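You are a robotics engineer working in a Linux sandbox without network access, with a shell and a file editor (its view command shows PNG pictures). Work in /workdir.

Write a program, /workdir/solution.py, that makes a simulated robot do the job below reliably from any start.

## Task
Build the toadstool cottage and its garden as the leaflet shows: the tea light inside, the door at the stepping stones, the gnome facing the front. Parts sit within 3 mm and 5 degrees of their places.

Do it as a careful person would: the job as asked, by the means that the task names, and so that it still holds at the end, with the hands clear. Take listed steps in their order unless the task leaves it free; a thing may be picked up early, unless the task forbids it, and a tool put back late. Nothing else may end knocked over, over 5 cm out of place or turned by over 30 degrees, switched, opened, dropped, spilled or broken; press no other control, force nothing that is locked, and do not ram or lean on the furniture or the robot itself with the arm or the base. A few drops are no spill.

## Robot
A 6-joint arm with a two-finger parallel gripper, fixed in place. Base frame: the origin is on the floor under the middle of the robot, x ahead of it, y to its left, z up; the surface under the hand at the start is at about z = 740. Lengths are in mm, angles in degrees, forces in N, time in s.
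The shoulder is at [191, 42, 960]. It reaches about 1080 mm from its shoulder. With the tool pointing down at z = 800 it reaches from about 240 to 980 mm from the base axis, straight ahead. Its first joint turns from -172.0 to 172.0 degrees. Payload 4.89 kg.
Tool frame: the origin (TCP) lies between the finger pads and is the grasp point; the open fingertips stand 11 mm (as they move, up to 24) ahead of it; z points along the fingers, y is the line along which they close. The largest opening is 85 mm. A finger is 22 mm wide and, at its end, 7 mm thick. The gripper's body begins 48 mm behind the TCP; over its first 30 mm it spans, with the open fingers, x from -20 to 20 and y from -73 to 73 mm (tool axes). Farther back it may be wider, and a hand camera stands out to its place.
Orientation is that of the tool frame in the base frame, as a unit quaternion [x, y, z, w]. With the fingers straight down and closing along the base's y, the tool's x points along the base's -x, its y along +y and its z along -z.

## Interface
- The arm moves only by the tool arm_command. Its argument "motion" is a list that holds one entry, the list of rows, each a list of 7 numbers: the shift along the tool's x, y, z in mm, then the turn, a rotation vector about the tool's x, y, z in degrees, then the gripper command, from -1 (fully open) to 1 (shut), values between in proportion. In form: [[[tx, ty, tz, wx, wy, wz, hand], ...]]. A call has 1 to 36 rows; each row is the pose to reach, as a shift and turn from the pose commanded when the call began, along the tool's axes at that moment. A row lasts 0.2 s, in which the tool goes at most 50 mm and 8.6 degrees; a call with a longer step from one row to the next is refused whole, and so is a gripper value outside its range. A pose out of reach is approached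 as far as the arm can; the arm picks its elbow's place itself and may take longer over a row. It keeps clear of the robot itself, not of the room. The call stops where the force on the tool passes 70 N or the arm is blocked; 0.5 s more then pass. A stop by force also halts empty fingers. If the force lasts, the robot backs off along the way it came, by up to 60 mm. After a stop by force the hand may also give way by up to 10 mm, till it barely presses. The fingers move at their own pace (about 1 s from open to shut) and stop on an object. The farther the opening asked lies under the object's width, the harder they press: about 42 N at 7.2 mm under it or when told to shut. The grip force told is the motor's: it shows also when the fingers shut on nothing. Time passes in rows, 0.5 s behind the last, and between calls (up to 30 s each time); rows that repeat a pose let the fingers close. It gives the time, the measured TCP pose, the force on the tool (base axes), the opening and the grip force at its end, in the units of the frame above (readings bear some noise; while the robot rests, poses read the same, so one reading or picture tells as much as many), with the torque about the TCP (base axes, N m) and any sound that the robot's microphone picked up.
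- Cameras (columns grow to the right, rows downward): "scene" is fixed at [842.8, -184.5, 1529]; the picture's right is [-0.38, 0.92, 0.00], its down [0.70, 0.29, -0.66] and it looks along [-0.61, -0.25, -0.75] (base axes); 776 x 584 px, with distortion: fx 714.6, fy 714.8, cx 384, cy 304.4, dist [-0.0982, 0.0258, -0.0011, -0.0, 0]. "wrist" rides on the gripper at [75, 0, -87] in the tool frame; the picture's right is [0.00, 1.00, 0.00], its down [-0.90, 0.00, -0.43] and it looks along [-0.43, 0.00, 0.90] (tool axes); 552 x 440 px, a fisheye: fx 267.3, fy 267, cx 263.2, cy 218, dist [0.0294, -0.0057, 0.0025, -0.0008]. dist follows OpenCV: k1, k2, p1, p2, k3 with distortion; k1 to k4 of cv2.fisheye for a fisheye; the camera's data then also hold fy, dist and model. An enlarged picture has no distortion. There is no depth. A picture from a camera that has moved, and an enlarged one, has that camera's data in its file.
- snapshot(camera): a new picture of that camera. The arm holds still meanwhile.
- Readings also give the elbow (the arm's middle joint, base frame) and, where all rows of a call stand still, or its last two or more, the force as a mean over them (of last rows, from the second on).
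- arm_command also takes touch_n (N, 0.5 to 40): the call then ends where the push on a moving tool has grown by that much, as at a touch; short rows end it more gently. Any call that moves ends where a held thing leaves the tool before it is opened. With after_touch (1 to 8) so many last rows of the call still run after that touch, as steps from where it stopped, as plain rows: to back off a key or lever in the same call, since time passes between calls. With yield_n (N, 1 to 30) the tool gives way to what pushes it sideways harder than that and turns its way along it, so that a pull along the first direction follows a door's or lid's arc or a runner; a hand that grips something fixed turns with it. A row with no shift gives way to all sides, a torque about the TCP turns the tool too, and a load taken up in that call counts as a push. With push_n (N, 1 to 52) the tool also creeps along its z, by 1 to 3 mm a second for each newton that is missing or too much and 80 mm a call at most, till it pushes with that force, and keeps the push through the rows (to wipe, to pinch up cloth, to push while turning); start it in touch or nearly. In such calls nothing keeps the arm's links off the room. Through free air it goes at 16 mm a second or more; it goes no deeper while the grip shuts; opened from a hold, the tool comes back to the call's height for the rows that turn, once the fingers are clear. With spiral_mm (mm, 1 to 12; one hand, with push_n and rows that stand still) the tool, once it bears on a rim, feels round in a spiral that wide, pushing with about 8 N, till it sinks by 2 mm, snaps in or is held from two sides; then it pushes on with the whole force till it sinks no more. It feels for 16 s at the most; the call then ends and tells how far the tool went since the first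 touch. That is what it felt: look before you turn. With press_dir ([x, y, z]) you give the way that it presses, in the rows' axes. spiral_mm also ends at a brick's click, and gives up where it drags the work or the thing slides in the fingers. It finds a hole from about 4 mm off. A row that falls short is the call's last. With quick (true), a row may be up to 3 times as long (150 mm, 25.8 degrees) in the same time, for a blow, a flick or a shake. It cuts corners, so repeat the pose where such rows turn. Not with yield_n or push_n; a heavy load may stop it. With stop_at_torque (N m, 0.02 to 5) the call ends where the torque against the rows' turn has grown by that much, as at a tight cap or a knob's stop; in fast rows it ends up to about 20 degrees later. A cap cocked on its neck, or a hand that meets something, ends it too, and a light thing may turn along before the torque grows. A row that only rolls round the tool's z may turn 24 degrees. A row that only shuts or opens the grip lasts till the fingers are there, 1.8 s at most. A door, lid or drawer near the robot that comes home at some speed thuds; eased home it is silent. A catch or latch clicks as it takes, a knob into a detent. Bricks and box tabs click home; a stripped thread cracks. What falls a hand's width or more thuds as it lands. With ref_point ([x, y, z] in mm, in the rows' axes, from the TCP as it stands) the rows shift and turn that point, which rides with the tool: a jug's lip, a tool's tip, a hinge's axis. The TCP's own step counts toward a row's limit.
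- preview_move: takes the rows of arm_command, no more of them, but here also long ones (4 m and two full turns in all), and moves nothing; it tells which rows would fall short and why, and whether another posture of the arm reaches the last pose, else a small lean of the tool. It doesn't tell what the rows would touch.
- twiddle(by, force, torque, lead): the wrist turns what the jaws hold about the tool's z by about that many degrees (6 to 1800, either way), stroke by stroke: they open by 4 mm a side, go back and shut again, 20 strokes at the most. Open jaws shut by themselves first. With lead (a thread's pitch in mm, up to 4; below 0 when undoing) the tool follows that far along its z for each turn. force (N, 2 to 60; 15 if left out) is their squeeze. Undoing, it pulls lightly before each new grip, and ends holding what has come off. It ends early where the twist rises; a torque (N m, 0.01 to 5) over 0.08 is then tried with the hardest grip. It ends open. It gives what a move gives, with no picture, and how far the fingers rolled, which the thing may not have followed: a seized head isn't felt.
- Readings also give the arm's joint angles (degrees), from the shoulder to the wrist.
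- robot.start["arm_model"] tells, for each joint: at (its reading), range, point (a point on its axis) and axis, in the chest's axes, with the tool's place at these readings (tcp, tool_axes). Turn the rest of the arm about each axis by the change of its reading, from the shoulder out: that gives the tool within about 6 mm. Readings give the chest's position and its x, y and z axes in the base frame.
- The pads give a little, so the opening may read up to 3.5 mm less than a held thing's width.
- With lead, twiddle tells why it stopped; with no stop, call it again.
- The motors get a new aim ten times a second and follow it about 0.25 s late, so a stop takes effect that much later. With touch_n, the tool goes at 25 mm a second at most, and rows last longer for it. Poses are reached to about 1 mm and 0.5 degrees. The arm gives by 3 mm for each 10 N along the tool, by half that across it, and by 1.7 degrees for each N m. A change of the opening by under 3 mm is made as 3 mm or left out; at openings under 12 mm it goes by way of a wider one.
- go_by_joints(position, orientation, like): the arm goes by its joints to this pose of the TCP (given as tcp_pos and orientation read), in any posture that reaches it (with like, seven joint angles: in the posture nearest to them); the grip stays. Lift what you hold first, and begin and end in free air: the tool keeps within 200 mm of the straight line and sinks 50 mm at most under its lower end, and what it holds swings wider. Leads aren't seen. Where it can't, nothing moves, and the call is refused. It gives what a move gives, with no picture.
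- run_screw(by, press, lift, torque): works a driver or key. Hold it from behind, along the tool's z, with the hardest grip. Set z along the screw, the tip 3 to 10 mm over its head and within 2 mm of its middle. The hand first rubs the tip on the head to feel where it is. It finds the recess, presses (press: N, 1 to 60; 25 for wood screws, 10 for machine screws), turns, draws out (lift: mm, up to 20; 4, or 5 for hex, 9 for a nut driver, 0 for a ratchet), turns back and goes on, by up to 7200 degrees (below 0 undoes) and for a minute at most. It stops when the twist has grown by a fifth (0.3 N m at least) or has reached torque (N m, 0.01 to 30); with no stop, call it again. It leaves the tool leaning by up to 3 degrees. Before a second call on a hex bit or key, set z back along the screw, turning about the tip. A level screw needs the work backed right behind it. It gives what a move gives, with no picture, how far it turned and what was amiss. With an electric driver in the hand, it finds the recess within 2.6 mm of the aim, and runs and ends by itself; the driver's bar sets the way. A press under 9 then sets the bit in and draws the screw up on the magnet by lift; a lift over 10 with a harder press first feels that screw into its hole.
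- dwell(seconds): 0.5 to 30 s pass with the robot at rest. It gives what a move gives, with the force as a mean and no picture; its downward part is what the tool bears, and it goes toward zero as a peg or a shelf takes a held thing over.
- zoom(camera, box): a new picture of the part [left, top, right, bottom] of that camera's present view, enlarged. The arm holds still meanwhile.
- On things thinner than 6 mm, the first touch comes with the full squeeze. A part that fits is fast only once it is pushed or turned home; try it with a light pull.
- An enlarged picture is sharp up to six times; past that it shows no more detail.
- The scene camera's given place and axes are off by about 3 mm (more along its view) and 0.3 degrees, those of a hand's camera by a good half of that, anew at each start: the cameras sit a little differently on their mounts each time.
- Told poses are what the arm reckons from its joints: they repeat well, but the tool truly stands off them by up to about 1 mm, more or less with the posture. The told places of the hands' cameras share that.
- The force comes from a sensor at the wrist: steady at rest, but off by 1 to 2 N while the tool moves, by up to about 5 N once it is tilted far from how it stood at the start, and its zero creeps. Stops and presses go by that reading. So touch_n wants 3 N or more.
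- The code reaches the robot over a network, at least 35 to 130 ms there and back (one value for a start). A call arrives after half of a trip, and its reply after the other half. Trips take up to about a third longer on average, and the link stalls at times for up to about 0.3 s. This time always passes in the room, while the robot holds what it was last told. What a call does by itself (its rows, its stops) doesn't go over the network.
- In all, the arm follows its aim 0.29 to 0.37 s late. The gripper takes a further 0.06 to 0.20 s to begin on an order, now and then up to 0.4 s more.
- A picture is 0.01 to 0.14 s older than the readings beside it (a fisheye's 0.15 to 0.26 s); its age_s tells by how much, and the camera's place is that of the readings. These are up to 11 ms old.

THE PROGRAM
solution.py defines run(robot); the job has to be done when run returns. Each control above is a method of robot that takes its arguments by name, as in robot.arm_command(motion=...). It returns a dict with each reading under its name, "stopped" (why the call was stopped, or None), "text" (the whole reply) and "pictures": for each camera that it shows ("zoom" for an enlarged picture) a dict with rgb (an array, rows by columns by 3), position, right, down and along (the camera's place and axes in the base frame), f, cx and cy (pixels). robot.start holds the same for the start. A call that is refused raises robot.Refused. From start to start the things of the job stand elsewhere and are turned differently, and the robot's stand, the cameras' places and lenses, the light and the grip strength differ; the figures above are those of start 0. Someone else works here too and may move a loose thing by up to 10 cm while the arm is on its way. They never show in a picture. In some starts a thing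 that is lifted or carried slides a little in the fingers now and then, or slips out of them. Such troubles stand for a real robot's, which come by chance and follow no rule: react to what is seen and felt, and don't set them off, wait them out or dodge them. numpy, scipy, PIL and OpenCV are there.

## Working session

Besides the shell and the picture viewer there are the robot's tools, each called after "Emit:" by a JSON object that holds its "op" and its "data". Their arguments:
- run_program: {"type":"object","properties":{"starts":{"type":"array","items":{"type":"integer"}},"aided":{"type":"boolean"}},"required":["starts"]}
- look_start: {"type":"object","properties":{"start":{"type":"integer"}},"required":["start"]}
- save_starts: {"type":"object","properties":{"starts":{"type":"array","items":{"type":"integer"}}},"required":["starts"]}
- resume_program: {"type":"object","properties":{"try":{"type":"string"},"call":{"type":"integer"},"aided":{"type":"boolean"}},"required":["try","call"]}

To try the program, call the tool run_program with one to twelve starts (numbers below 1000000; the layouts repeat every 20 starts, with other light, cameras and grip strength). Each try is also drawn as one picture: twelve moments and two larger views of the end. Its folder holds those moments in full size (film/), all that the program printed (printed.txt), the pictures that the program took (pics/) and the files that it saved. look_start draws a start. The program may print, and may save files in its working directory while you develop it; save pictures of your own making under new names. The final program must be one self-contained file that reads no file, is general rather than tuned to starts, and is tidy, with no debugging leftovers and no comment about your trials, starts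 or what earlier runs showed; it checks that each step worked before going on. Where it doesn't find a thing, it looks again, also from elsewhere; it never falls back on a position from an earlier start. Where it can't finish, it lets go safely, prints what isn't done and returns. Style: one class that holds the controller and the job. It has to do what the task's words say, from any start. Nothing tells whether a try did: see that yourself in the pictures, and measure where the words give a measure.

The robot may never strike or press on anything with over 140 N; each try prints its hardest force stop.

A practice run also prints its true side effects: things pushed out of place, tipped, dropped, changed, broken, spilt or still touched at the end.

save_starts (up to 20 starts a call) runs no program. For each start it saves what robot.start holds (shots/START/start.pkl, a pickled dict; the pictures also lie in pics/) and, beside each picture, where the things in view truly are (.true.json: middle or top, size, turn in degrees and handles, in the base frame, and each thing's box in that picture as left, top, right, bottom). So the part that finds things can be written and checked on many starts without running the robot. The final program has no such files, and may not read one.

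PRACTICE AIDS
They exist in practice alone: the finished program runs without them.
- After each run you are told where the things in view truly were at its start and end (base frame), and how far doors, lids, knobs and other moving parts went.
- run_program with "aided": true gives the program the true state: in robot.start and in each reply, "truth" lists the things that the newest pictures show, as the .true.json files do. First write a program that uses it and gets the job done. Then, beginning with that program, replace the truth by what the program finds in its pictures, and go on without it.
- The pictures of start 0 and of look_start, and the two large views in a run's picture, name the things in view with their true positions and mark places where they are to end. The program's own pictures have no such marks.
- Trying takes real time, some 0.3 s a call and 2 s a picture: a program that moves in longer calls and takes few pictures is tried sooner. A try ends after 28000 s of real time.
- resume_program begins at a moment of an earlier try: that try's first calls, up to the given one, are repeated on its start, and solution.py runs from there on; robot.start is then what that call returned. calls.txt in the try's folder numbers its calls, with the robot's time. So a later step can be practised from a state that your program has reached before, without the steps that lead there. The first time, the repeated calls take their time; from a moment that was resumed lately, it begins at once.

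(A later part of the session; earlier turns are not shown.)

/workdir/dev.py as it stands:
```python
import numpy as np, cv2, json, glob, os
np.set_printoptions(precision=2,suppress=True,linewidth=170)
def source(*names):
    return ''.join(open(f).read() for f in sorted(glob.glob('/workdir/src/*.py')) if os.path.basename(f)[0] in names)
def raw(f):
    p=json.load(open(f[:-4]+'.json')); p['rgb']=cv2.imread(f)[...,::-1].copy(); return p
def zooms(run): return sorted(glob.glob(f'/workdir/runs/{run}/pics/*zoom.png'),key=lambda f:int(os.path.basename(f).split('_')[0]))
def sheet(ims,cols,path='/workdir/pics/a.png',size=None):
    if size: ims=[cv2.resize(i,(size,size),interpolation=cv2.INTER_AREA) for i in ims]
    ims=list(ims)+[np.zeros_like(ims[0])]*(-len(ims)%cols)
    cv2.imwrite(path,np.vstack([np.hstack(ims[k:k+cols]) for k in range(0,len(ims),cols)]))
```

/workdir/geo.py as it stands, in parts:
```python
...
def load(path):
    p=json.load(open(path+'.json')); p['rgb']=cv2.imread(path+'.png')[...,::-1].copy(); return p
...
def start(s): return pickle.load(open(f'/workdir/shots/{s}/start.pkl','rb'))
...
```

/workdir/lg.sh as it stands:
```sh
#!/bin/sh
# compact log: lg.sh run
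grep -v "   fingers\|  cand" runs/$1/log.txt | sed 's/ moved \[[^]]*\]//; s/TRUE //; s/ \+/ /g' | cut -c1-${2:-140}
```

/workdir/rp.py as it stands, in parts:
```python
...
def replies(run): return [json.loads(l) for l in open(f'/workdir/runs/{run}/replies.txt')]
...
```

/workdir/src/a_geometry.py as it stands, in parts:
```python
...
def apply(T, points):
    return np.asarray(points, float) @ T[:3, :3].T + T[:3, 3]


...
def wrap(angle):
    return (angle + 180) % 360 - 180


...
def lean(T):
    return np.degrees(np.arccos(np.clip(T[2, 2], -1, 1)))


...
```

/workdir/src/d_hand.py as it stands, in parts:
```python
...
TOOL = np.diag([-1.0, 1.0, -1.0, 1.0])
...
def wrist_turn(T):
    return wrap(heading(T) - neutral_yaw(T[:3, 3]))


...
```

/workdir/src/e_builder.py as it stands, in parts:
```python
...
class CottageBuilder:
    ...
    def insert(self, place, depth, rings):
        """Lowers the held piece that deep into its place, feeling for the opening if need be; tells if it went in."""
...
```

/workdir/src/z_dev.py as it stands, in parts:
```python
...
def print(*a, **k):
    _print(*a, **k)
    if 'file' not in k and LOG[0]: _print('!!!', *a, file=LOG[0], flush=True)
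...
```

```bash
cd /workdir && cat src/c_vision.py
```

```text
# --------------------------------------------------------------------------------------------- vision

FAINT_EDGE = 0.008
CELL = 2.5

# Log of red / green, of blue / green and of the brightness against the lawn's, then how much each varies.
COLOURS = {
    "lawn": (-0.52, -0.65, 0.0, 0.09, 0.12, 0.6), "fir": (-0.55, -0.28, -0.4, 0.2, 0.1, 0.7),
    "red": (1.08, -0.05, -0.2, 0.3, 0.12, 0.7), "white": (0.005, 0.0, 0.8, 0.045, 0.06, 0.5),
    "cream": (0.04, -0.085, 0.55, 0.045, 0.06, 0.7), "grey": (-0.02, 0.05, 0.3, 0.05, 0.07, 0.6),
    "board": (0.13, -0.225, 0.6, 0.06, 0.09, 0.6), "wood": (0.23, -0.305, 0.1, 0.07, 0.1, 0.8),
    "bark": (0.28, -0.2, -0.3, 0.12, 0.15, 0.6), "rack": (0.245, -0.19, -0.3, 0.09, 0.13, 0.5),
    "blue": (-0.19, 0.43, -0.1, 0.18, 0.2, 0.7), "orange": (0.68, -0.65, 0.1, 0.17, 0.22, 0.7),
    "pink": (0.26, -0.1, 0.5, 0.1, 0.1, 0.7), "yellow": (0.22, -0.71, 0.15, 0.1, 0.28, 0.7),
    "dark": (0.0, -0.2, -1.0, 0.7, 0.4, 1.0)}


def camera_pose(picture):
    T = np.eye(4)
    T[:3, :3] = np.array([picture["right"], picture["down"], picture["along"]]).T
    T[:3, :3] = Rotation.from_matrix(T[:3, :3]).as_matrix()
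    T[:3, 3] = picture["position"]
    return T


def through_lens(lens, local):
    """Pixels of points given in the camera's frame."""
    xy = local[..., :2] / np.maximum(local[..., 2:], 1e-3)
    if lens.get("model") == "fisheye":
        r = np.linalg.norm(xy, axis=-1, keepdims=True) + 1e-9
        theta = np.arctan(r)
        xy = xy / r * theta * np.polyval([*lens["dist"][3::-1], 1], theta ** 2)
    elif lens.get("model") == "radial":
        k1, k2, _, _, k3 = lens["dist"]
        xy = xy * np.polyval([k3, k2, k1, 1], np.minimum(np.square(xy).sum(-1, keepdims=True), 1))
    return xy * [lens["f"], lens.get("fy", lens["f"])] + [lens["cx"], lens["cy"]]


def make_view(picture, camera, cast=(0, 0, 4.4)):
    """A picture made ready for measuring: brightness and two colour differences, evenly scaled."""
    rgb = picture["rgb"].astype(np.float32)
    red, green, blue = cv2.split(cv2.GaussianBlur(rgb, (0, 0), 1.0))
    bright = (red + green + blue) / 3
    level = cv2.GaussianBlur(bright, (0, 0), 12) + 0.5 * bright.mean() + 5
    channels = cv2.merge([0.7 * bright, red - green, (red + green) / 2 - blue])
    red, green, blue = np.log(red + 4), np.log(green + 4), np.log(blue + 4)
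    tint = cv2.merge([red - green, blue - green, (red + green + blue) / 3]) - np.float32(cast)
    return Record(lens={k: v for k, v in picture.items() if k != "rgb"}, camera=camera, rgb=rgb,
                  channels=channels, level=level, tint=tint, maps={}, others=[], hand=None)


def project(view, points):
    return through_lens(view.lens, apply(inverse(view.camera), points))


def in_picture(view, pixels, margin=3):
    height, width = view.level.shape
    return np.all((pixels > margin) & (pixels < [width - 1 - margin, height - 1 - margin]), axis=-1)


def sample(image, pixels):
    """The image's values at the pixels (rows x columns x 2)."""
    pixels = np.clip(pixels, -9, 9999).astype(np.float32)
    return cv2.remap(image, pixels[..., 0], pixels[..., 1], cv2.INTER_LINEAR, borderMode=cv2.BORDER_REPLICATE)


def likeness(view, colour):
    """A map of how much each pixel is of that colour (0 to 1)."""
    if colour not in view.maps:
        middle, spread = np.float32(COLOURS[colour]).reshape(2, 3)
        view.maps[colour] = np.exp(-0.5 * np.square((view.tint - middle) / spread).sum(-1))
    return view.maps[colour]


def edge_field(view, blur):
    """A map of edge strength (0 to 1) times the cosine and the sine of twice the edge normal's angle."""
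    blur = 2 ** (round(2 * np.log2(max(blur, 1))) / 2)
    if blur not in view.maps:
        gx = cv2.Sobel(view.channels, cv2.CV_32F, 1, 0, scale=1 / 8) / view.level[..., None]
        gy = cv2.Sobel(view.channels, cv2.CV_32F, 0, 1, scale=1 / 8) / view.level[..., None]
        xx, yy, xy = (cv2.GaussianBlur((a * b).sum(-1), (0, 0), blur) for a, b in ((gx, gx), (gy, gy), (gx, gy)))
        view.maps[blur] = cv2.merge([xx - yy, 2 * xy]) / (xx + yy + FAINT_EDGE ** 2)[..., None]
    return view.maps[blur]


def doubled(normals):
    return np.stack([normals[..., 0] ** 2 - normals[..., 1] ** 2, 2 * normals[..., 0] * normals[..., 1]], -1)


def trace(view, shape, T, most=500):
    """The body's edges in a view: points (body frame), pixels, normals and pixels per mm."""
    E = visible_edges(shape, T, view.camera[:3, 3], view.others)
    pixels = project(view, apply(T, E[:, :3]))
    along = project(view, apply(T, E[:, :3] + 0.1 * E[:, 3:])) - pixels
    scale = view.lens["f"] / np.maximum(apply(inverse(view.camera) @ T, E[:, :3])[:, 2], 1)
    keep = np.flatnonzero(in_picture(view, pixels) & (np.linalg.norm(along, axis=1) > 0.03 * scale))
    keep = keep[::1 + len(keep) // most]
    return Record(points=E[keep, :3], pixels=pixels[keep], scale=scale[keep],
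                  normals=unit(along[keep]) @ [[0, 1], [-1, 0]])


def edge_offsets(view, edges, reach):
    """For each traced point: how far (mm) along its normal the picture has an edge, and how clear it is."""
    scale = np.median(edges.scale)
    pace = max(1.0, scale / 5)
    half = int(np.ceil(max(2.5, reach * scale / pace))) + 1
    steps = np.arange(-half, half + 1) * pace
    lines = edges.pixels[:, None] + steps[:, None] * edges.normals[:, None]
    side = (edges.normals @ [[0, 1], [-1, 0]])[:, None] * max(1.0, 0.3 * scale)
    profile = sum(sample(view.channels, lines + k * side) for k in range(-2, 3)) / 5
    slope = np.linalg.norm(profile[:, 2:] - profile[:, :-2], axis=-1) / 2
    slope /= sample(view.level, edges.pixels[:, None])
    middle = slope[:, 1:-1]
    peaks = (middle >= slope[:, :-2]) & (middle > slope[:, 2:])
    clear = middle ** 2 / (middle ** 2 + FAINT_EDGE ** 2)
    best = np.argmax(peaks * clear * np.sqrt(middle) * np.exp(-1.5 * (steps[2:-2] / steps[-2]) ** 2), axis=1)
    rows = np.arange(len(best))
    a, b, c = (slope[rows, best + k] for k in range(3))
    between = np.clip((a - c) / (2 * (a - 2 * b + c) - 1e-9), -0.5, 0.5)
    return (steps[2:-2][best] + pace * between) / edges.scale, (peaks * clear)[rows, best]


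def fit_edges(views, shape, place, spread, reaches):
    """Least squares on edge offsets.  place(v) gives the body's pose in each view's camera frame."""
    spread = np.asarray(spread, float)
    free = np.flatnonzero(spread > 0)
    v = np.zeros(len(spread))
    for reach in reaches:
        local = place(v)
        probes = [place(v + 0.01 * np.eye(len(v))[k]) for k in free]
        rows, offsets, weights = [], [], []
        for i, view in enumerate(views):
            edges = trace(view, shape, view.camera @ local[i])
            if len(edges.points) < 8:
                continue
            offset, clear = edge_offsets(view, edges, reach)
            moves = [through_lens(view.lens, apply(p[i], edges.points)) - edges.pixels for p in probes]
            rows.append(np.einsum("knd,nd->nk", moves, edges.normals) / (0.01 * edges.scale[:, None]))
            offsets.append(offset)
            weights.append(clear / (0.3 ** 2 + (1.0 / edges.scale) ** 2) * min(1.0, 100 / len(offset)))
        if not rows:
            break
        J, offset, weight = np.vstack(rows), np.concatenate(offsets), np.concatenate(weights)
        step = np.zeros(len(free))
        for width in reach * np.array([1.0, 0.6, 0.4, 0.3]):
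            w = weight / (1 + ((offset - J @ step) / max(width, 0.2)) ** 2) ** 2
            normal = J.T @ (J * w[:, None]) + np.diag(spread[free] ** -2)
            step = np.linalg.solve(normal, J.T @ (w * offset) - v[free] / spread[free] ** 2)
        v[free] += step
    return v


def refine(views, shape, T, spread, axes=None, reaches=(2.0, 1.2, 0.7, 0.5)):
    """The pose near T that suits the views best.  spread: how far it may be off along and about the axes."""
    axes = pose(*apply(T, shape.middle)) if axes is None else axes
    cameras = [inverse(view.camera) for view in views]
    tail = inverse(axes) @ T

    def place(v):
        moved = axes @ nudge(v) @ tail
        return [c @ moved for c in cameras]

    return axes @ nudge(fit_edges(views, shape, place, spread, reaches)) @ tail


def template(shape, T, eye, others=(), most=60):
    """What the eye sees of the placed body: edge points, their directions, skin points and their colours."""
    E = visible_edges(shape, T, eye)
    E = E[thinned(E, most)]
    skin, colours = visible_skin(shape, T, eye, most=3 * most)
    keep = thinned(skin, most)
    points, skin, colours = apply(T, E[:, :3]), apply(T, skin[keep]), colours[keep]
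    edges_seen, skin_seen = ~hidden(points, eye, others, 0.4), ~hidden(skin, eye, others, 0.02)
    return Record(points=points[edges_seen], directions=E[edges_seen, 3:] @ T[:3, :3].T, all_points=len(points),
                  skin=skin[skin_seen], colours=colours[skin_seen], all_skin=len(skin))


def slide(view, model, shifts, slack):
    """How well a template suits a view at each shift: sums for edges and colours, and the points counted."""
    sums = np.zeros((4, len(shifts)))
    if len(model.points) < 4 or len(model.skin) < 4:
        return sums
    back = inverse(view.camera)
    moves = (shifts @ back[:3, :3].T).astype(np.float32)
    middle = apply(back, model.skin.mean(0)) + moves
    seen = np.flatnonzero(in_picture(view, through_lens(view.lens, middle), -80) & (middle[:, 2] > 20))
    if not len(seen):
        return sums
    moves, points = moves[seen, None], apply(back, model.points)
    pixels = through_lens(view.lens, points.astype(np.float32) + moves)
    ends = through_lens(view.lens, (points + model.directions @ back[:3, :3].T).astype(np.float32) + moves)
    field = sample(edge_field(view, slack * view.lens["f"] / np.median(middle[seen, 2])), pixels)
    inside = in_picture(view, pixels) / model.all_points
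    sums[:2, seen] = -(np.sum(field * doubled(unit(ends - pixels)), -1) * inside).sum(1), inside.sum(1)
    for colour in set(model.colours):
        pixels = through_lens(view.lens, apply(back, model.skin[model.colours == colour]).astype(np.float32) + moves)
        inside = in_picture(view, pixels) / model.all_skin
        sums[2:, seen] += (sample(likeness(view, colour), pixels) * inside).sum(1), inside.sum(1)
    return sums


def merit(sums):
    """One figure (0 to 1) from the sums that slide gives."""
    return np.sqrt(np.maximum(sums[0], 0) / np.maximum(sums[1], 0.5) * sums[2] / np.maximum(sums[3], 0.5))


def grid(reach, step):
    marks = np.arange(-round(reach / step), round(reach / step) + 1) * step
    return np.array([(x, y, 0) for x in marks for y in marks], float)


def best_near(views, shape, poses, shifts, slack, most=60):
    """The best of these poses and shifts, and its merit."""
    best = (0.0, poses[0])
    for T in poses:
        merits = merit(sum(slide(view, template(shape, T, view.camera[:3, 3], view.others, most), shifts, slack)
                           for view in views))
        if merits.max() > best[0]:
            best = (merits.max(), shifted(T, shifts[merits.argmax()]))
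    return best


def rating(views, shape, T):
    return best_near(views, shape, [T], np.zeros((1, 3)), 0.35, 200)[0]


def showing(views, shape, T):
    """The views that the body's place falls into."""
    corners = apply(T, shape.cloud[thinned(shape.cloud, 40)])
    return [view for view in views if in_picture(view, project(view, corners)).mean() > 0.3]


def chart(views, points, margin):
    """A top view of the ground round the points; its layers, one for each height and cue, are made on demand."""
    low, high = np.min(points, 0)[:2] - margin, np.max(points, 0)[:2] + margin
    ground = np.stack(np.meshgrid(*(np.arange(a, b, CELL) for a, b in zip(low, high))), -1)
    return Record(views=views, ground=ground, wanted=np.ones(ground.shape[:2]), pixels={}, layers={})


def layer(area, cue, height):
    """A colour's likeness or the edge field at that height, as the mean over the chart's views."""
    height = 6 * round(height / 6)
    if height not in area.pixels:
        points = np.dstack([area.ground, np.full(area.ground.shape[:2], height)])
        area.pixels[height] = [project(view, points).astype(np.float32) for view in area.views]
    if (cue, height) not in area.layers:
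        total, count = 0, 0
        for view, pixels in zip(area.views, area.pixels[height]):
            inside = in_picture(view, pixels)
            if not inside.any():
                continue
            if cue == "edges":
                ahead = np.gradient(pixels, axis=1)
                blur = 0.7 * np.median(np.linalg.norm(ahead[inside], axis=-1))
                field = sample(edge_field(view, blur), pixels)
                values = -field.view(np.complex64)[..., 0] * np.conj(unit(ahead).view(np.complex64)[..., 0]) ** 2
            else:
                values = sample(likeness(view, cue), pixels)
            total, count = total + values * inside, count + inside.astype(np.float32)
        area.layers[cue, height] = total / np.maximum(count, 1) + np.zeros(area.ground.shape[:2], np.float32)
    return area.layers[cue, height]


def sweep(area, shape, rests, yaws):
    """Yields likely poses, the likeliest first: each resting pose is tried at every yaw all over the chart."""
    size = np.array(area.ground.shape[:2])

    def summed(terms):
        total = np.zeros(size, np.float32)
        for values, point, factor in terms:
            by = np.clip((point[1::-1] / CELL).round().astype(int), -size, size)
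            source, target = (tuple(slice(max(0, d), n + min(0, d)) for d, n in zip(way, size)) for way in (by, -by))
            total[target] += np.real(values[source] * factor)
        return np.maximum(total, 0) / max(len(terms), 1)

    poses, best, which = [], np.zeros(size), np.zeros(size, int)
    for rest in rests:
        model = template(shape, rest, rest[:3, 3] + (0, 0, 1e5), most=50)
        flat = np.abs(model.directions[:, 2]) < 0.9
        model.points, model.directions = model.points[flat], model.directions[flat]
        for yaw in yaws:
            turn = pose(yaw=yaw)
            ways = np.exp(2j * np.angle(apply(turn, model.directions) @ [1, 1j, 0])).astype(np.complex64)
            edges = summed([(layer(area, "edges", p[2]), p, way) for p, way in zip(apply(turn, model.points), ways)])
            colours = summed([(layer(area, c, p[2]), p, 1) for p, c in zip(apply(turn, model.skin), model.colours)])
            merits = np.sqrt(edges * colours) * area.wanted
            which[merits > best] = len(poses)
            best = np.maximum(best, merits)
            poses.append(turn @ rest)
    while best.max() > 0.12:
        cell = np.unravel_index(best.argmax(), best.shape)
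        yield shifted(poses[which[cell]], (*area.ground[cell], 0))
        best[np.linalg.norm(area.ground - area.ground[cell], axis=-1) < min(0.5 * shape.radius, 25)] = 0


def imprint(views, shape, start):
    """Closely spaced points of a held body's skin that show in all the views (body frame)."""
    eye = apply(inverse(views[0].hand @ start), views[0].camera[:3, 3])
    S = shape.skin[np.sum(shape.skin[:, 3:] * unit(eye - shape.skin[:, :3]), 1) > 0.2]
    S = S[thinned(S, 1500)]
    S = S[~hidden(S[:, :3], eye, [(shape, np.eye(4))], 0.05)]
    S = np.repeat(S, 1 + 3000 // len(S), 0)
    points = S[:, :3] + np.cross(S[:, 3:], np.random.default_rng(0).uniform(-1, 1, (len(S), 3)))
    for view in views:
        spots = apply(view.hand @ start, points)
        points = points[in_picture(view, project(view, spots)) & ~hidden(spots, view.camera[:3, 3], view.others, 0.5)]
    return points


def grain(view, points, poses, blur):
    """The view's fine pattern at the points, for each of the poses, as unit vectors."""
    field = sample(edge_field(view, blur), project(view, np.array([apply(T, points) for T in poses])))
    return unit((field - field.mean(1, keepdims=True)).reshape(len(poses), -1))


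def slip(before, after, shape, start, grip):
    """Where a held body sits in the hand in a later view, or None if that doesn't show.

    Between the flat pads it can only slide along x and z and turn about y; mostly it just sinks.
    """
    points, pivot = imprint([before, after], shape, start), apply(start, grip)
    if len(points) < 300:
        return None

    def moved(v):
        return pose(*pivot + (v[0], 0, v[1]), pitch=v[2]) @ pose(*-pivot) @ start

    def best_of(options, blur, every=1):
        known = grain(before, points[::every], [before.hand @ start], blur)[0]
        scores = grain(after, points[::every], [after.hand @ moved(v) for v in options], blur) @ known
        return scores.max(), np.array(options[scores.argmax()], float)

    score, v = best_of(np.outer(np.arange(-14, 10, 0.2), (after.hand[2, 0], after.hand[2, 2], 0)), 1.4)
    if score < 0.7:
        other = best_of(list(itertools.product(range(-5, 6), range(-10, 9), range(-20, 21, 2))), 4, 6)
        for step in (0.6, 0.4, 0.3, 0.2):
            other = best_of(other[1] + step * np.array(list(itertools.product((0, -1, 1), (0, -1, 1), (0, -2, 2)))), 1.4)
        if other[0] > score + 0.12:
            score, v = other
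    return moved(v) if score > 0.3 else None
```

```bash
cd /workdir && ./lg.sh 017_start4 150 | head -120; echo ------; ./lg.sh 017_start11 150 | head -60
```

```text
 6 7 square 1 (-52.7 67.8 0.0|0.1 0.0 0.0)
 10 16 stop 3 to z 777.8 at [287.6, -660.3, 789.3] [0.0, -0.1, 1.4] 0.0 
 47 47 plate (372.2 -664.2 765.2|0.2 0.0 0.0) mount (0.4 1.3 4.2|0.0 0.2 -0.2) [-75.04 -0.01 86.91] [-2.09 0.21 -0.58] [ 0.04 -0.05 4.39]
 88 76 square 1 (-52.3 -15.1 0.0|0.0 0.0 0.0)
 88 76 unseen []
 88 76 STEP gnome cpu 22
 95 97 fit gnome [15] (428.5 -486.1 746.2|-170.3 0.0 0.0) 0.74 
 101 102 fit gnome [15, 16] (428.2 -486.3 746.2|-100.8 0.0 0.0) 0.67 
 107 109 fit gnome [15, 16, 17] (428.4 -486.0 746.2|-175.9 0.0 0.0) 0.62 
 107 109 plan 10.1s NONE
 107 109 plan 9.0s NONE
 109 109 plan 8.2s cost 0.1 grip (0.0 0.0 39.6|90.0 0.0 0.0) 38 hand (283.3 -440.3 785.8|-90.0 0.0 0.0)
 114 138 fit gnome [15, 16, 17, 18] (428.4 -486.2 746.2|-175.8 0.0 0.0) 0.65 
 134 166 hover [20] 12.0 (-0.0 0.0 0.0|0.0 0.0 0.0) 
 141 179 stop 4 to z 783.3 at [282.9, -440.5, 785.8] [-0.3, 0.0, 0.4] 12.3 
 143 180 seated tries 1 (0.7 0.6 -0.5|-0.1 -0.3 0.2)
 151 188 fit gnome [22] (283.0 -440.9 746.2|173.9 0.0 0.0) 0.71 
 156 193 fit gnome [22, 23] (282.5 -440.7 746.2|-161.8 0.0 0.0) 0.66 
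 162 202 fit gnome [22, 23, 24] (282.7 -440.7 746.2|-167.0 0.0 0.0) 0.66 
 380 202 plan 82.5s NONE
 380 202 plan 14.6s NONE
 382 202 plan 6.0s cost 0.0 grip (0.0 0.0 39.6|90.0 0.0 0.0) 38 hand (203.3 -440.6 785.8|-90.0 0.0 0.0)
 387 276 fit gnome [22, 23, 24, 25] (282.7 -440.8 746.2|-170.7 0.0 0.0) 0.67 
 403 298 hover [27] 12.0 (0.0 -0.0 0.0|-0.0 0.0 -0.0) 
 406 306 stop 4 to z 782.8 at [203.3, -440.7, 786.0] [0.9, 0.2, 0.6] 12.0 
 408 306 seated tries 1 (-0.0 0.0 0.2|0.1 0.2 -0.1)
 416 314 fit gnome [29] (203.5 -441.0 746.2|179.8 0.0 0.0) 0.74 
 421 320 fit gnome [29, 30] (203.5 -440.8 746.2|-179.2 0.0 0.0) 0.68 
 427 326 fit gnome [29, 30, 31] (203.6 -440.6 746.2|-179.1 0.0 0.0) 0.65 
 568 326 plan 71.9s NONE
 568 326 plan 15.7s NONE
 570 326 plan 6.6s cost 0.0 grip (0.0 0.0 39.6|90.0 0.0 0.0) 38 hand (243.3 -440.5 785.8|-90.0 0.0 0.0)
 576 393 fit gnome [29, 30, 31, 32] (203.6 -440.7 746.2|-179.0 0.0 0.0) 0.68 
 595 418 hover [34] 12.0 (0.0 0.0 0.0|-0.0 0.0 -0.0) 
 602 431 stop 4 to z 783.0 at [243.8, -441.4, 785.0] [0.2, 0.4, 0.5] 12.0 
 604 432 seated tries 1 (-0.6 0.3 -1.0|0.2 0.2 -0.2)
 612 440 fit gnome [36] (244.9 -440.6 746.2|165.8 0.0 0.0) 0.70 
 618 446 fit gnome [36, 37] (244.7 -440.7 746.2|-129.1 0.0 0.0) 0.72 
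 624 452 fit gnome [36, 37, 38] (244.6 -440.6 746.2|-128.9 0.0 0.0) 0.66 
 835 452 plan 80.6s NONE
 835 452 plan 16.9s NONE
 837 452 plan 4.7s cost 0.2 grip (0.0 0.0 39.6|90.0 0.0 0.0) 38 hand (283.3 -440.3 785.8|-30.0 0.0 0.0)
 842 524 fit gnome [36, 37, 38, 39] (244.5 -440.7 746.2|-128.9 0.0 0.0) 0.68 
 857 544 hover [41] 12.3 (0.0 0.0 0.0|0.0 0.0 0.0) 
 864 557 stop 4 to z 782.3 at [283.0, -440.7, 784.5] [0.3, 0.0, 0.8] 12.0 
 866 558 seated tries 1 (0.3 -0.0 -0.8|0.2 0.1 -0.1)
 874 566 fit gnome [43] (283.3 -440.5 746.2|-163.5 0.0 0.0) 0.72 
 879 572 fit gnome [43, 44] (283.4 -440.3 746.2|-165.6 0.0 0.0) 0.66 
 887 581 fit gnome [43, 44, 45] (283.4 -440.4 746.2|-167.1 0.0 0.0) 0.69 
 889 581 plan 14.1s cost 4.2 grip (-3.0 3.0 39.0|135.0 15.0 0.0) 38 hand (293.0 -611.4 792.2|135.2 15.0 0.0)
 894 599 fit gnome [43, 44, 45, 46] (283.5 -440.4 746.2|-170.5 0.0 0.0) 0.69 
!!! Trying again: there is no clear way for the hand.
 921 625 hover [48] 11.6 (-0.0 0.0 0.0|-0.0 0.0 0.0) 
 928 638 stop 4 to z 782.0 at [288.0, -444.0, 784.2] [0.7, -0.6, 0.7] 11.6 
 930 639 seated tries 1 (-0.0 0.6 -0.8|-0.1 -0.1 -0.0)
 938 648 fit gnome [50] (283.3 -440.3 746.2|-80.5 0.0 0.0) 0.65 
 944 654 fit gnome [50, 51] (283.3 -440.3 746.2|-170.0 0.0 0.0) 0.68 
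 951 662 fit gnome [50, 51, 52] (283.3 -440.2 746.2|-172.3 0.0 0.0) 0.65 
1176 662 plan 113.6s NONE
1176 662 plan 13.8s NONE
1178 662 plan 6.2s cost 0.0 grip (0.0 0.0 39.6|90.0 0.0 0.0) 38 hand (203.3 -440.6 785.8|-90.0 0.0 0.0)
1184 752 fit gnome [50, 51, 52, 53] (283.3 -440.4 746.2|-172.5 0.0 0.0) 0.67 
!!! Trying again: the gnome slipped in the fingers.
!!! Stopped: the gnome could not be put in place
!!! Not done: post, post, post, post, tea light, window wall, window wall, window wall, door wall, ceiling frame, roof, smoke puff, fir trunk, large f
------
 6 7 square 1 (-50.3 61.6 0.0|0.7 0.0 0.0)
 10 16 stop 3 to z 777.8 at [242.3, -713.1, 789.4] [-0.2, 0.1, 0.7] 0.0 
 47 43 plate (322.7 -714.0 765.3|0.3 0.0 0.0) mount (-1.9 -0.3 -3.4|-0.2 0.1 -0.1) [-75.14 -0.07 87.76] [-1.87 0.99 -1.52] [ 0. -0.07 4.53]
 88 70 square 1 (44.7 -15.1 0.0|-0.1 0.0 0.0)
 88 70 unseen []
 88 70 STEP gnome cpu 48
 95 106 fit gnome [15] (449.9 -518.7 748.4|-152.0 29.6 -47.9) 0.63 
 100 111 fit gnome [15, 16] (449.6 -519.3 747.7|169.3 -20.1 -50.9) 0.62 
 106 119 fit gnome [15, 16, 17] (449.3 -518.5 748.5|-160.5 19.8 -52.4) 0.62 
 106 119 plan 2.1s NONE
 106 119 plan 2.0s NONE
 112 119 plan 7.1s cost 10.3 grip (-10.2 -10.2 31.3|-135.0 60.0 0.0) 31 hand (176.0 -561.0 777.6|45.0 60.0 0.0)
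 118 135 fit gnome [15, 16, 17, 18] (449.3 -517.9 749.1|-158.9 22.5 -52.9) 0.63 
 136 159 SLID [19, 20] (-0.0 -0.0 0.6|0.0 0.0 0.0)
 136 159 hover [20] 12.9 (0.0 0.0 0.0|0.0 0.0 0.0) 
 143 172 stop 4 to z 773.9 at [176.6, -560.8, 777.6] [0.0, -1.3, 3.4] 12.9 
 145 173 SLID [19, 21] (0.0 0.0 0.6|0.0 0.0 0.0)
 145 173 seated tries 1 (-0.6 0.1 0.8|-0.0 0.1 0.3)
 153 182 fit gnome [22] (169.7 -573.7 746.3|-149.6 0.0 0.0) 0.01 
 180 212 fit gnome [27] (167.2 -603.2 758.0|102.7 25.3 -92.9) 0.64 
 186 217 fit gnome [27, 28] (167.4 -603.6 759.0|101.2 33.8 -93.6) 0.62 
 193 223 fit gnome [27, 28, 29] (166.5 -602.9 762.2|97.5 43.3 -100.0) 0.62 
 193 223 plan 1.1s NONE
 193 223 plan 1.0s NONE
 242 223 plan 22.5s NONE
!!! Trying again: there is no room to grip the gnome.
 246 236 fit gnome [30] (165.4 -602.1 760.6|112.1 -45.4 -99.9) 0.67 
 253 242 fit gnome [30, 31] (166.1 -602.9 762.0|111.9 -44.7 -100.6) 0.65 
 260 249 fit gnome [30, 31, 32] (166.6 -602.8 762.2|97.2 43.8 -100.4) 0.63 
 260 249 plan 0.9s NONE
 260 249 plan 0.9s NONE
 345 249 plan 25.3s NONE
!!! Trying again: there is no room to grip the gnome.
 350 266 fit gnome [33] (167.7 -605.2 759.0|97.8 42.3 -96.0) 0.65 
 357 273 fit gnome [33, 34] (166.5 -602.9 761.8|98.1 41.0 -99.7) 0.65 
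 364 280 fit gnome [33, 34, 35] (166.4 -603.0 762.0|111.3 -43.8 -100.1) 0.62 
 364 280 plan 1.2s NONE
 364 280 plan 1.2s NONE
 404 280 plan 25.3s NONE
!!! Trying again: there is no room to grip the gnome.
 411 296 fit gnome [36] (165.1 -603.9 759.7|96.5 45.3 -102.6) 0.70 
 418 303 fit gnome [36, 37] (166.1 -603.0 761.7|97.6 42.2 -100.1) 0.64 
 424 310 fit gnome [36, 37, 38] (166.3 -602.9 762.1|97.7 42.6 -99.9) 0.62 
 424 310 plan 1.2s NONE
 424 310 plan 1.1s NONE
 509 310 plan 26.9s NONE
!!! Trying again: there is no room to grip the gnome.
 513 328 fit gnome [39] (167.5 -605.3 759.2|97.9 41.9 -96.0) 0.65 
 520 334 fit gnome [39, 40] (167.6 -602.3 762.8|98.2 40.9 -98.9) 0.63 
 527 341 fit gnome [39, 40, 41] (166.3 -603.0 762.0|97.6 42.8 -100.1) 0.63 
 527 341 plan 1.2s NONE
 527 341 plan 1.1s NONE
 576 341 plan 27.2s NONE
!!! Trying again: there is no room to grip the gnome.
!!! Stopped: the gnome could not be put in place
!!! Not done: post, post, post, post, tea light, window wall, window wall, window wall, door wall, ceiling frame, roof, smoke puff, fir trunk, large f
```

```bash
cd /workdir && python3 - <<'E'
import json,collections,re
L=[json.loads(l) for l in open('runs/017_start4/replies.txt')]
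c=collections.Counter()
for i,(n,kw,r) in enumerate(L):
    if n=='preview_move' and (160<i<382 or 889<i<921):
        t=re.sub(r'[-\d.]+','#',r['text'])[:260]
        c[t]+=1
        if c[t]<=2: print(i,kw,r['text'][:420])
print(c.most_common(8))
for i in range(1176,len(L)):
    n,kw,r=L[i]
    if n!='preview_move': print(i,n,kw if n!='zoom' else '',r.get('tcp_pos'),r.get('width'),r.get('gripper_force'),r.get('stopped'))
E
```

```text
163 {'motion': [12, [-16.76, -169.6, -7.61, 17.37, 7.25, -134.41, -1.0]]} would fall short: row 7, 8, 9, 10, 11, 12 (row 7: joint 6 at its end (1 is at the shoulder); short by 5.0 mm and 70.0 degrees; another posture of the arm reaches the last pose)
164 {'motion': [7, [-16.76, -169.6, -7.61, 5.83, -13.97, 44.42, -1.0]]} every row is in reach
165 {'motion': [11, [-9.36, -0.98, 89.03, -19.69, -5.59, -146.96, -1.0]]} would fall short: row 8, 9, 10, 11 (row 8: joint 6 at its end (1 is at the shoulder); short by 1.0 mm and 74.0 degrees; another posture of the arm reaches the last pose)
166 {'motion': [11, [-9.36, -0.98, 89.03, -19.69, -5.59, -146.96, -1.0]]} would fall short: row 8, 9, 10, 11 (row 8: joint 6 at its end (1 is at the shoulder); short by 1.0 mm and 73.0 degrees; another posture of the arm reaches the last pose)
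169 {'motion': [12, [-9.36, -0.98, 89.03, -19.69, -5.59, -146.96, -1.0]]} would fall short: row 8, 9, 10, 11, 12 (row 8: joint 6 at its end (1 is at the shoulder); short by 3.0 mm and 71.0 degrees; another posture of the arm reaches the last pose)
171 {'motion': [12, [-9.36, -0.98, 89.03, -19.69, -5.59, -146.96, -1.0]]} would fall short: row 8, 9, 10, 11, 12 (row 8: joint 6 at its end (1 is at the shoulder); short by 2.0 mm and 71.0 degrees; another posture of the arm reaches the last pose)
174 {'motion': [7, [-17.65, -168.91, -7.61, 7.82, -13.35, 59.32, -1.0]]} every row is in reach
191 {'motion': [14, [-11.38, -4.77, 90.7, -34.98, -15.06, -129.3, -1.0]]} would fall short: row 9, 10, 11, 12, 13, 14 (row 9: joint 6 at its end (1 is at the shoulder); short by 1.0 mm and 54.0 degrees; another posture of the arm reaches the last pose)
248 {'motion': [10, [-13.65, -1.12, 90.7, -42.67, -6.4, -157.91, -1.0]]} would fall short: row 8, 9, 10 (row 8: joint 6 at its end (1 is at the shoulder); short by 1.0 mm and 57.0 degrees; another posture of the arm reaches the last pose)
249 {'motion': [10, [-13.65, -1.12, 90.7, -42.67, -6.4, -157.91, -1.0]]} would fall short: row 8, 9, 10 (row 8: joint 6 at its end (1 is at the shoulder); short by 1.0 mm and 56.0 degrees; another posture of the arm reaches the last pose)
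[('would fall short: row #, #, #, # (row #: joint # at its end (# is at the shoulder); short by # mm and # degrees; another posture of the arm reaches the last pose)', 117), ('would fall short: row #, #, #, #, # (row #: joint # at its end (# is at the shoulder); short by # mm and # degrees; another posture of the arm reaches the last pose)', 42), ('would fall short: row #, #, # (row #: joint # at its end (# is at the shoulder); short by # mm and # degrees; another posture of the arm reaches the last pose)', 30), ('every row is in reach', 25), ('would fall short: row #, #, #, #, #, # (row #: joint # at its end (# is at the shoulder); short by # mm and # degrees; another posture of the arm reaches the last pose)', 17)]
1180 arm_command {'motion': [1, [0.01, -0.02, -9.66, -0.0, 0.0, 0.0, -1.0]]} [255.5, -490.7, 852.1] 84.8 0.1 None
1181 arm_command {'motion': [18, [-57.62, 1.25, -0.28, -0.33, 0.08, 142.17, -1.0]]} [283.2, -440.0, 852.2] 84.8 0.0 None
1182 arm_command {'motion': [1, [-0.25, 0.13, 11.42, -0.24, -0.1, 0.3, -1.0]]} [283.3, -440.3, 841.0] 84.8 0.0 None
1183 arm_command {'motion': [1, [0.0, 0.0, 0.0, 0.0, 0.0, -0.0, -1.0]]} [283.3, -440.2, 840.9] 84.8 0.1 None
1184 zoom  None None None None
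1185 arm_command {'motion': [3, [0.0, -0.0, 0.0, -0.0, 0.0, -0.0, 0.11]]} [283.3, -440.2, 840.9] 38.4 0.0 None
1186 arm_command {'motion': [1, [-0.23, 0.0, 2.06, 0.26, -0.23, 0.01, 0.11]]} [283.4, -441.2, 839.1] 38.4 0.0 None
1187 arm_command {'motion': [19, [0.22, 0.09, 52.32, 0.0, -0.0, 0.0, 0.11]], 'touch_n': 5} [283.5, -440.6, 786.3] 38.4 0.0 None
1188 arm_command {'motion': [1, [0.2, -0.13, 0.52, -0.1, 0.24, 0.01, 0.11]]} [283.5, -440.6, 786.3] 38.4 0.1 None
1189 arm_command {'motion': [3, [0.0, 0.0, 0.0, -0.0, -0.0, 0.0, 1.0]]} [283.5, -440.6, 786.3] 12.0 36.8 None
1190 dwell {'seconds': 2} [283.5, -440.6, 786.3] 12.0 36.9 None
1191 arm_command {'motion': [1, [0.0, 0.0, 0.0, -0.0, -0.0, 0.0, 1.0]]} [283.5, -440.6, 786.3] 12.0 36.5 None
1192 zoom  None None None None
1193 arm_command {'motion': [1, [0.07, -0.06, -24.0, 0.0, -0.0, 0.0, 1.0]]} [283.2, -440.3, 809.4] 12.0 37.4 None
1196 arm_command {'motion': [3, [0.22, -0.19, -71.99, 0.0, -0.0, 0.0, 1.0]]} [282.9, -440.2, 881.8] 12.0 36.8 None
1197 arm_command {'motion': [3, [9.84, -78.9, 0.65, -0.02, 0.02, 7.53, 1.0]]} [203.0, -441.0, 881.2] 12.0 36.7 None
1198 arm_command {'motion': [2, [0.28, 0.63, 54.9, -0.09, 0.25, 0.15, 1.0]]} [204.0, -440.9, 826.5] 3.2 32.4 stopped in row 2: the held thing left the tool; the commanded pose is now the measured one
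1199 dwell {'seconds': 1} [204.0, -440.9, 826.5] 2.9 31.6 None
1201 arm_command {'motion': [5, [1.43, 0.48, -168.69, 0.0, 0.0, 0.0, -1.0]]} [204.1, -440.9, 995.4] 84.8 0.1 None
1202 arm_command {'motion': [4, [-93.61, 117.51, -0.86, 0.0, -0.65, -0.08, -1.0]]} [322.1, -533.9, 995.7] 84.8 0.1 None
```

```bash
cd /workdir && python3 - <<'E'
import pickle,json,numpy as np
from scipy.spatial.transform import Rotation
np.set_printoptions(precision=2,suppress=True,linewidth=200)
s=pickle.load(open('shots/4/start.pkl','rb'))
print(s['arm_model'])
L=[json.loads(l) for l in open('runs/017_start11/replies.txt')]+[json.loads(l) for l in open('runs/017_start4/replies.txt')]
print(L[3][2].keys())
E
ls shots | tr '\n' ' '
```

```text
{'at': [-76.11, 3.49, 0.0, 99.78, 103.23, 89.99, -76.13], 'range': [[-170.0, 170.0], [-95.0, 112.0], [0.0, 0.0], [2.0, 164.0], [-66.0, 273.0], [-170.0, 170.0], [-175.0, 175.0]], 'point': [[60.0, 0.0, 0.0], [194.0, 33.1, 0.0], [194.0, 33.1, 0.0], [73.0, -23.4, 424.2], [164.6, -393.8, 334.2], [287.9, -363.3, 334.2], [311.8, -460.3, 234.2]], 'axis': [[0.0, 0.0, 1.0], [0.9708, 0.24, 0.0], [0.0, 0.0, 0.0], [0.9708, 0.24, 0.0], [-0.9708, -0.24, 0.0], [-0.24, 0.9708, 0.0007], [0.0, 0.0008, -1.0]], 'slides': [False, False, False, False, False, False, False], 'tcp': [311.8, -460.2, 92.1], 'tool_axes': [[-1.0, -0.0003, 0.0], [-0.0003, 1.0, 0.0008], [0.0, 0.0008, -1.0]]}
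dict_keys(['stopped', 'text', 'time_s', 'tcp_pos', 'orientation', 'ft_force', 'wrist_torque', 'width', 'gripper_force', 'joint angles', 'elbow', "joints allow a turn about the tool's z of", 'chest position', 'chest axes', 'pictures'])
0 1 10 11 12 13 14 15 16 17 18 19 2 3 4 5 6 7 8 9 # Notes
```

```bash
cd /workdir && python3 - <<'E'
import pickle,json,numpy as np
from scipy.spatial.transform import Rotation
np.set_printoptions(precision=2,suppress=True,linewidth=200)
for k in (0,4,7,13,19):
    s=pickle.load(open(f'shots/{k}/start.pkl','rb')); m=s['arm_model']
    a=np.array(m['axis'][1]); print(k,m['point'][0],s['chest position'],s['chest axes'][0],(np.array(m['tcp'])-m['point'][0])@a, m['point'][5][2]-m['tcp'][2])
import dev
from dev import *
E
python3 - <<'E'
import json,numpy as np,sys
sys.path.insert(0,'/workdir')
exec(open('/workdir/src/a_geometry.py').read()); exec(open('/workdir/src/d_hand.py').read())
out=[]
for run in ('017_start11','017_start4','016_start3'):
  for l in open(f'/workdir/runs/{run}/replies.txt'):
    n,kw,r=json.loads(l)
    if n=='arm_command':
        T=np.eye(4);T[:3,:3]=Rotation.from_quat(r['orientation']).as_matrix();T[:3,3]=r['tcp_pos'];T=T@TOOL
        W=apply(T,(0,0,242))[:2]-(60,0); j=np.arctan2(W[1],W[0])-np.arcsin(134/np.hypot(*W)); a=np.array([-np.sin(j),np.cos(j),0])
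        w=np.degrees(np.arctan2(a@T[:3,0],a@T[:3,1]))
        out.append((lean(T),wrap(w+r['joint angles'][6]),wrap(wrist_turn(T)+r['joint angles'][6]),r['joint angles'][5]))
out=np.array(out)
for lo,hi in ((0,5),(5,20),(20,35),(35,70)):
    m=(out[:,0]>=lo)&(out[:,0]<hi); print(lo,m.sum(),np.abs(out[m,1:3]).max(0).round(1),out[m,3].min(),out[m,3].max())
print(r["joints allow a turn about the tool's z of"], r['joint angles'])
E
```

```text
0 [60.0, 0.0, 0.0] [-0.1, 0.1, 960.0] [1.0, 0.0, 0.0] 134.03699999999998 241.99999999999997
4 [60.0, 0.0, 0.0] [-0.1, -0.0, 959.9] [1.0, 0.0, 0.0] 133.99944000000002 242.1
7 [60.0, 0.0, 0.0] [0.1, 0.1, 960.2] [1.0, 0.0, 0.0] 133.94454000000002 242.00000000000003
13 [60.0, 0.0, 0.0] [0.3, 0.0, 960.1] [1.0, 0.0, 0.0] 133.99661999999998 241.89999999999998
19 [60.0, 0.0, 0.0] [-0.0, -0.1, 960.0] [1.0, 0.0, 0.0] 133.84030000000004 242.0
0 982 [0.2 0.9] 87.7 91.4
5 115 [0.2 7.6] 70.6 109.6
20 18 [0.1 7.8] 70.2 109.8
35 14 [0.1 0.7] 139.4 139.5Traceback (most recent call last):
  File "<stdin>", line 16, in <module>
KeyError: "joints allow a turn about the tool's z of"
```

```bash
cd /workdir && cp solution.py /tmp/sol_prev.py && cat > solution.py <<'E'
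import numpy as np
def run(robot):
    print(robot.start['joint angles'])
    for sign in (1,-1):
        for wrapit in (0,1):
            rows=[[0,0,0,0,0,float(((sign*30*k+180)%360-180) if wrapit else sign*30*k),-1] for k in range(1,8)]
            try: print(sign,wrapit,robot.preview_move(motion=[rows])['text'][:200])
            except robot.Refused as e: print('refused',e)
E
```

```text
(no output)
```

Emit:
{"op": "run_program", "data": {"starts": [4]}}

```text
start 4: the program ran to its end; ended at 1 s after 4 calls; force stops 0; side effects: none; picture: runs/018_start4/film.png
truly, at the start (base frame, mm): grooved corner post middle [589.0, -524.0, 794.0], turned -180.0 degrees; grooved corner post middle [539.0, -524.0, 794.0], turned -180.0 degrees; grooved corner post middle [489.0, -524.0, 794.0], turned -180.0 degrees; grooved corner post middle [439.0, -525.0, 794.0], turned -180.0 degrees; battery tea light middle [364.0, -517.0, 764.0], turned -180.0 degrees; cream window wall middle [545.0, -650.0, 782.0], turned -180.0 degrees; cream window wall middle [545.0, -688.0, 782.0], turned -180.0 degrees; cream window wall middle [545.0, -726.0, 782.0], turned -180.0 degrees; brown door wall middle [545.0, -612.0, 782.0], turned -180.0 degrees; square ceiling frame middle [94.0, -491.0, 761.0], turned -180.0 degrees; red toadstool roof middle [102.0, -666.0, 784.0], turned -180.0 degrees; grey smoke puff middle [576.0, -577.0, 767.0], turned 137.0 degrees; fir trunk middle [589.0, -446.0, 791.0], turned -180.0 degrees; large fir tier middle [289.0, -513.0, 758.0], turned -180.0 degrees; middle fir tier middle [207.0, -513.0, 757.0], turned -180.0 degrees; top fir tier middle [404.0, -398.0, 761.0], turned -136.0 degrees
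truly, at the end (base frame, mm): grooved corner post middle [589.0, -524.0, 794.0], turned -180.0 degrees; grooved corner post middle [539.0, -524.0, 794.0], turned -180.0 degrees; grooved corner post middle [489.0, -524.0, 794.0], turned -180.0 degrees; grooved corner post middle [439.0, -525.0, 794.0], turned -180.0 degrees; battery tea light middle [364.0, -517.0, 764.0], turned -180.0 degrees; cream window wall middle [545.0, -650.0, 782.0], turned -180.0 degrees; cream window wall middle [545.0, -688.0, 782.0], turned -180.0 degrees; cream window wall middle [545.0, -726.0, 782.0], turned -180.0 degrees; brown door wall middle [545.0, -612.0, 782.0], turned -180.0 degrees; square ceiling frame middle [94.0, -491.0, 761.0], turned -180.0 degrees; red toadstool roof middle [102.0, -666.0, 784.0], turned -180.0 degrees; grey smoke puff middle [576.0, -577.0, 767.0], turned 137.0 degrees; fir trunk middle [589.0, -446.0, 791.0], turned -180.0 degrees; large fir tier middle [289.0, -513.0, 758.0], turned -180.0 degrees; middle fir tier middle [207.0, -513.0, 757.0], turned -180.0 degrees; top fir tier middle [404.0, -398.0, 761.0], turned -136.0 degrees
[-76.1, 3.5, 0.0, 99.8, 103.2, 90.0, -76.1]
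1 0 every row is in reach
1 1 would fall short: row 6, 7 (row 6: joint 6 at its end (1 is at the shoulder); short by 1.0 mm and 80.0 degrees; another posture of the arm reaches the last pose)
-1 0 would fall short: row 4, 5, 6, 7 (row 4: joint 6 at its end (1 is at the shoulder); short by 1.0 mm and 21.0 degrees; another posture of the arm reaches the last pose)
-1 1 would fall short: row 4, 5, 6, 7 (row 4: joint 6 at its end (1 is at the shoulder); short by 1.0 mm and 21.0 degrees; another posture of the arm reaches the last pose)
```

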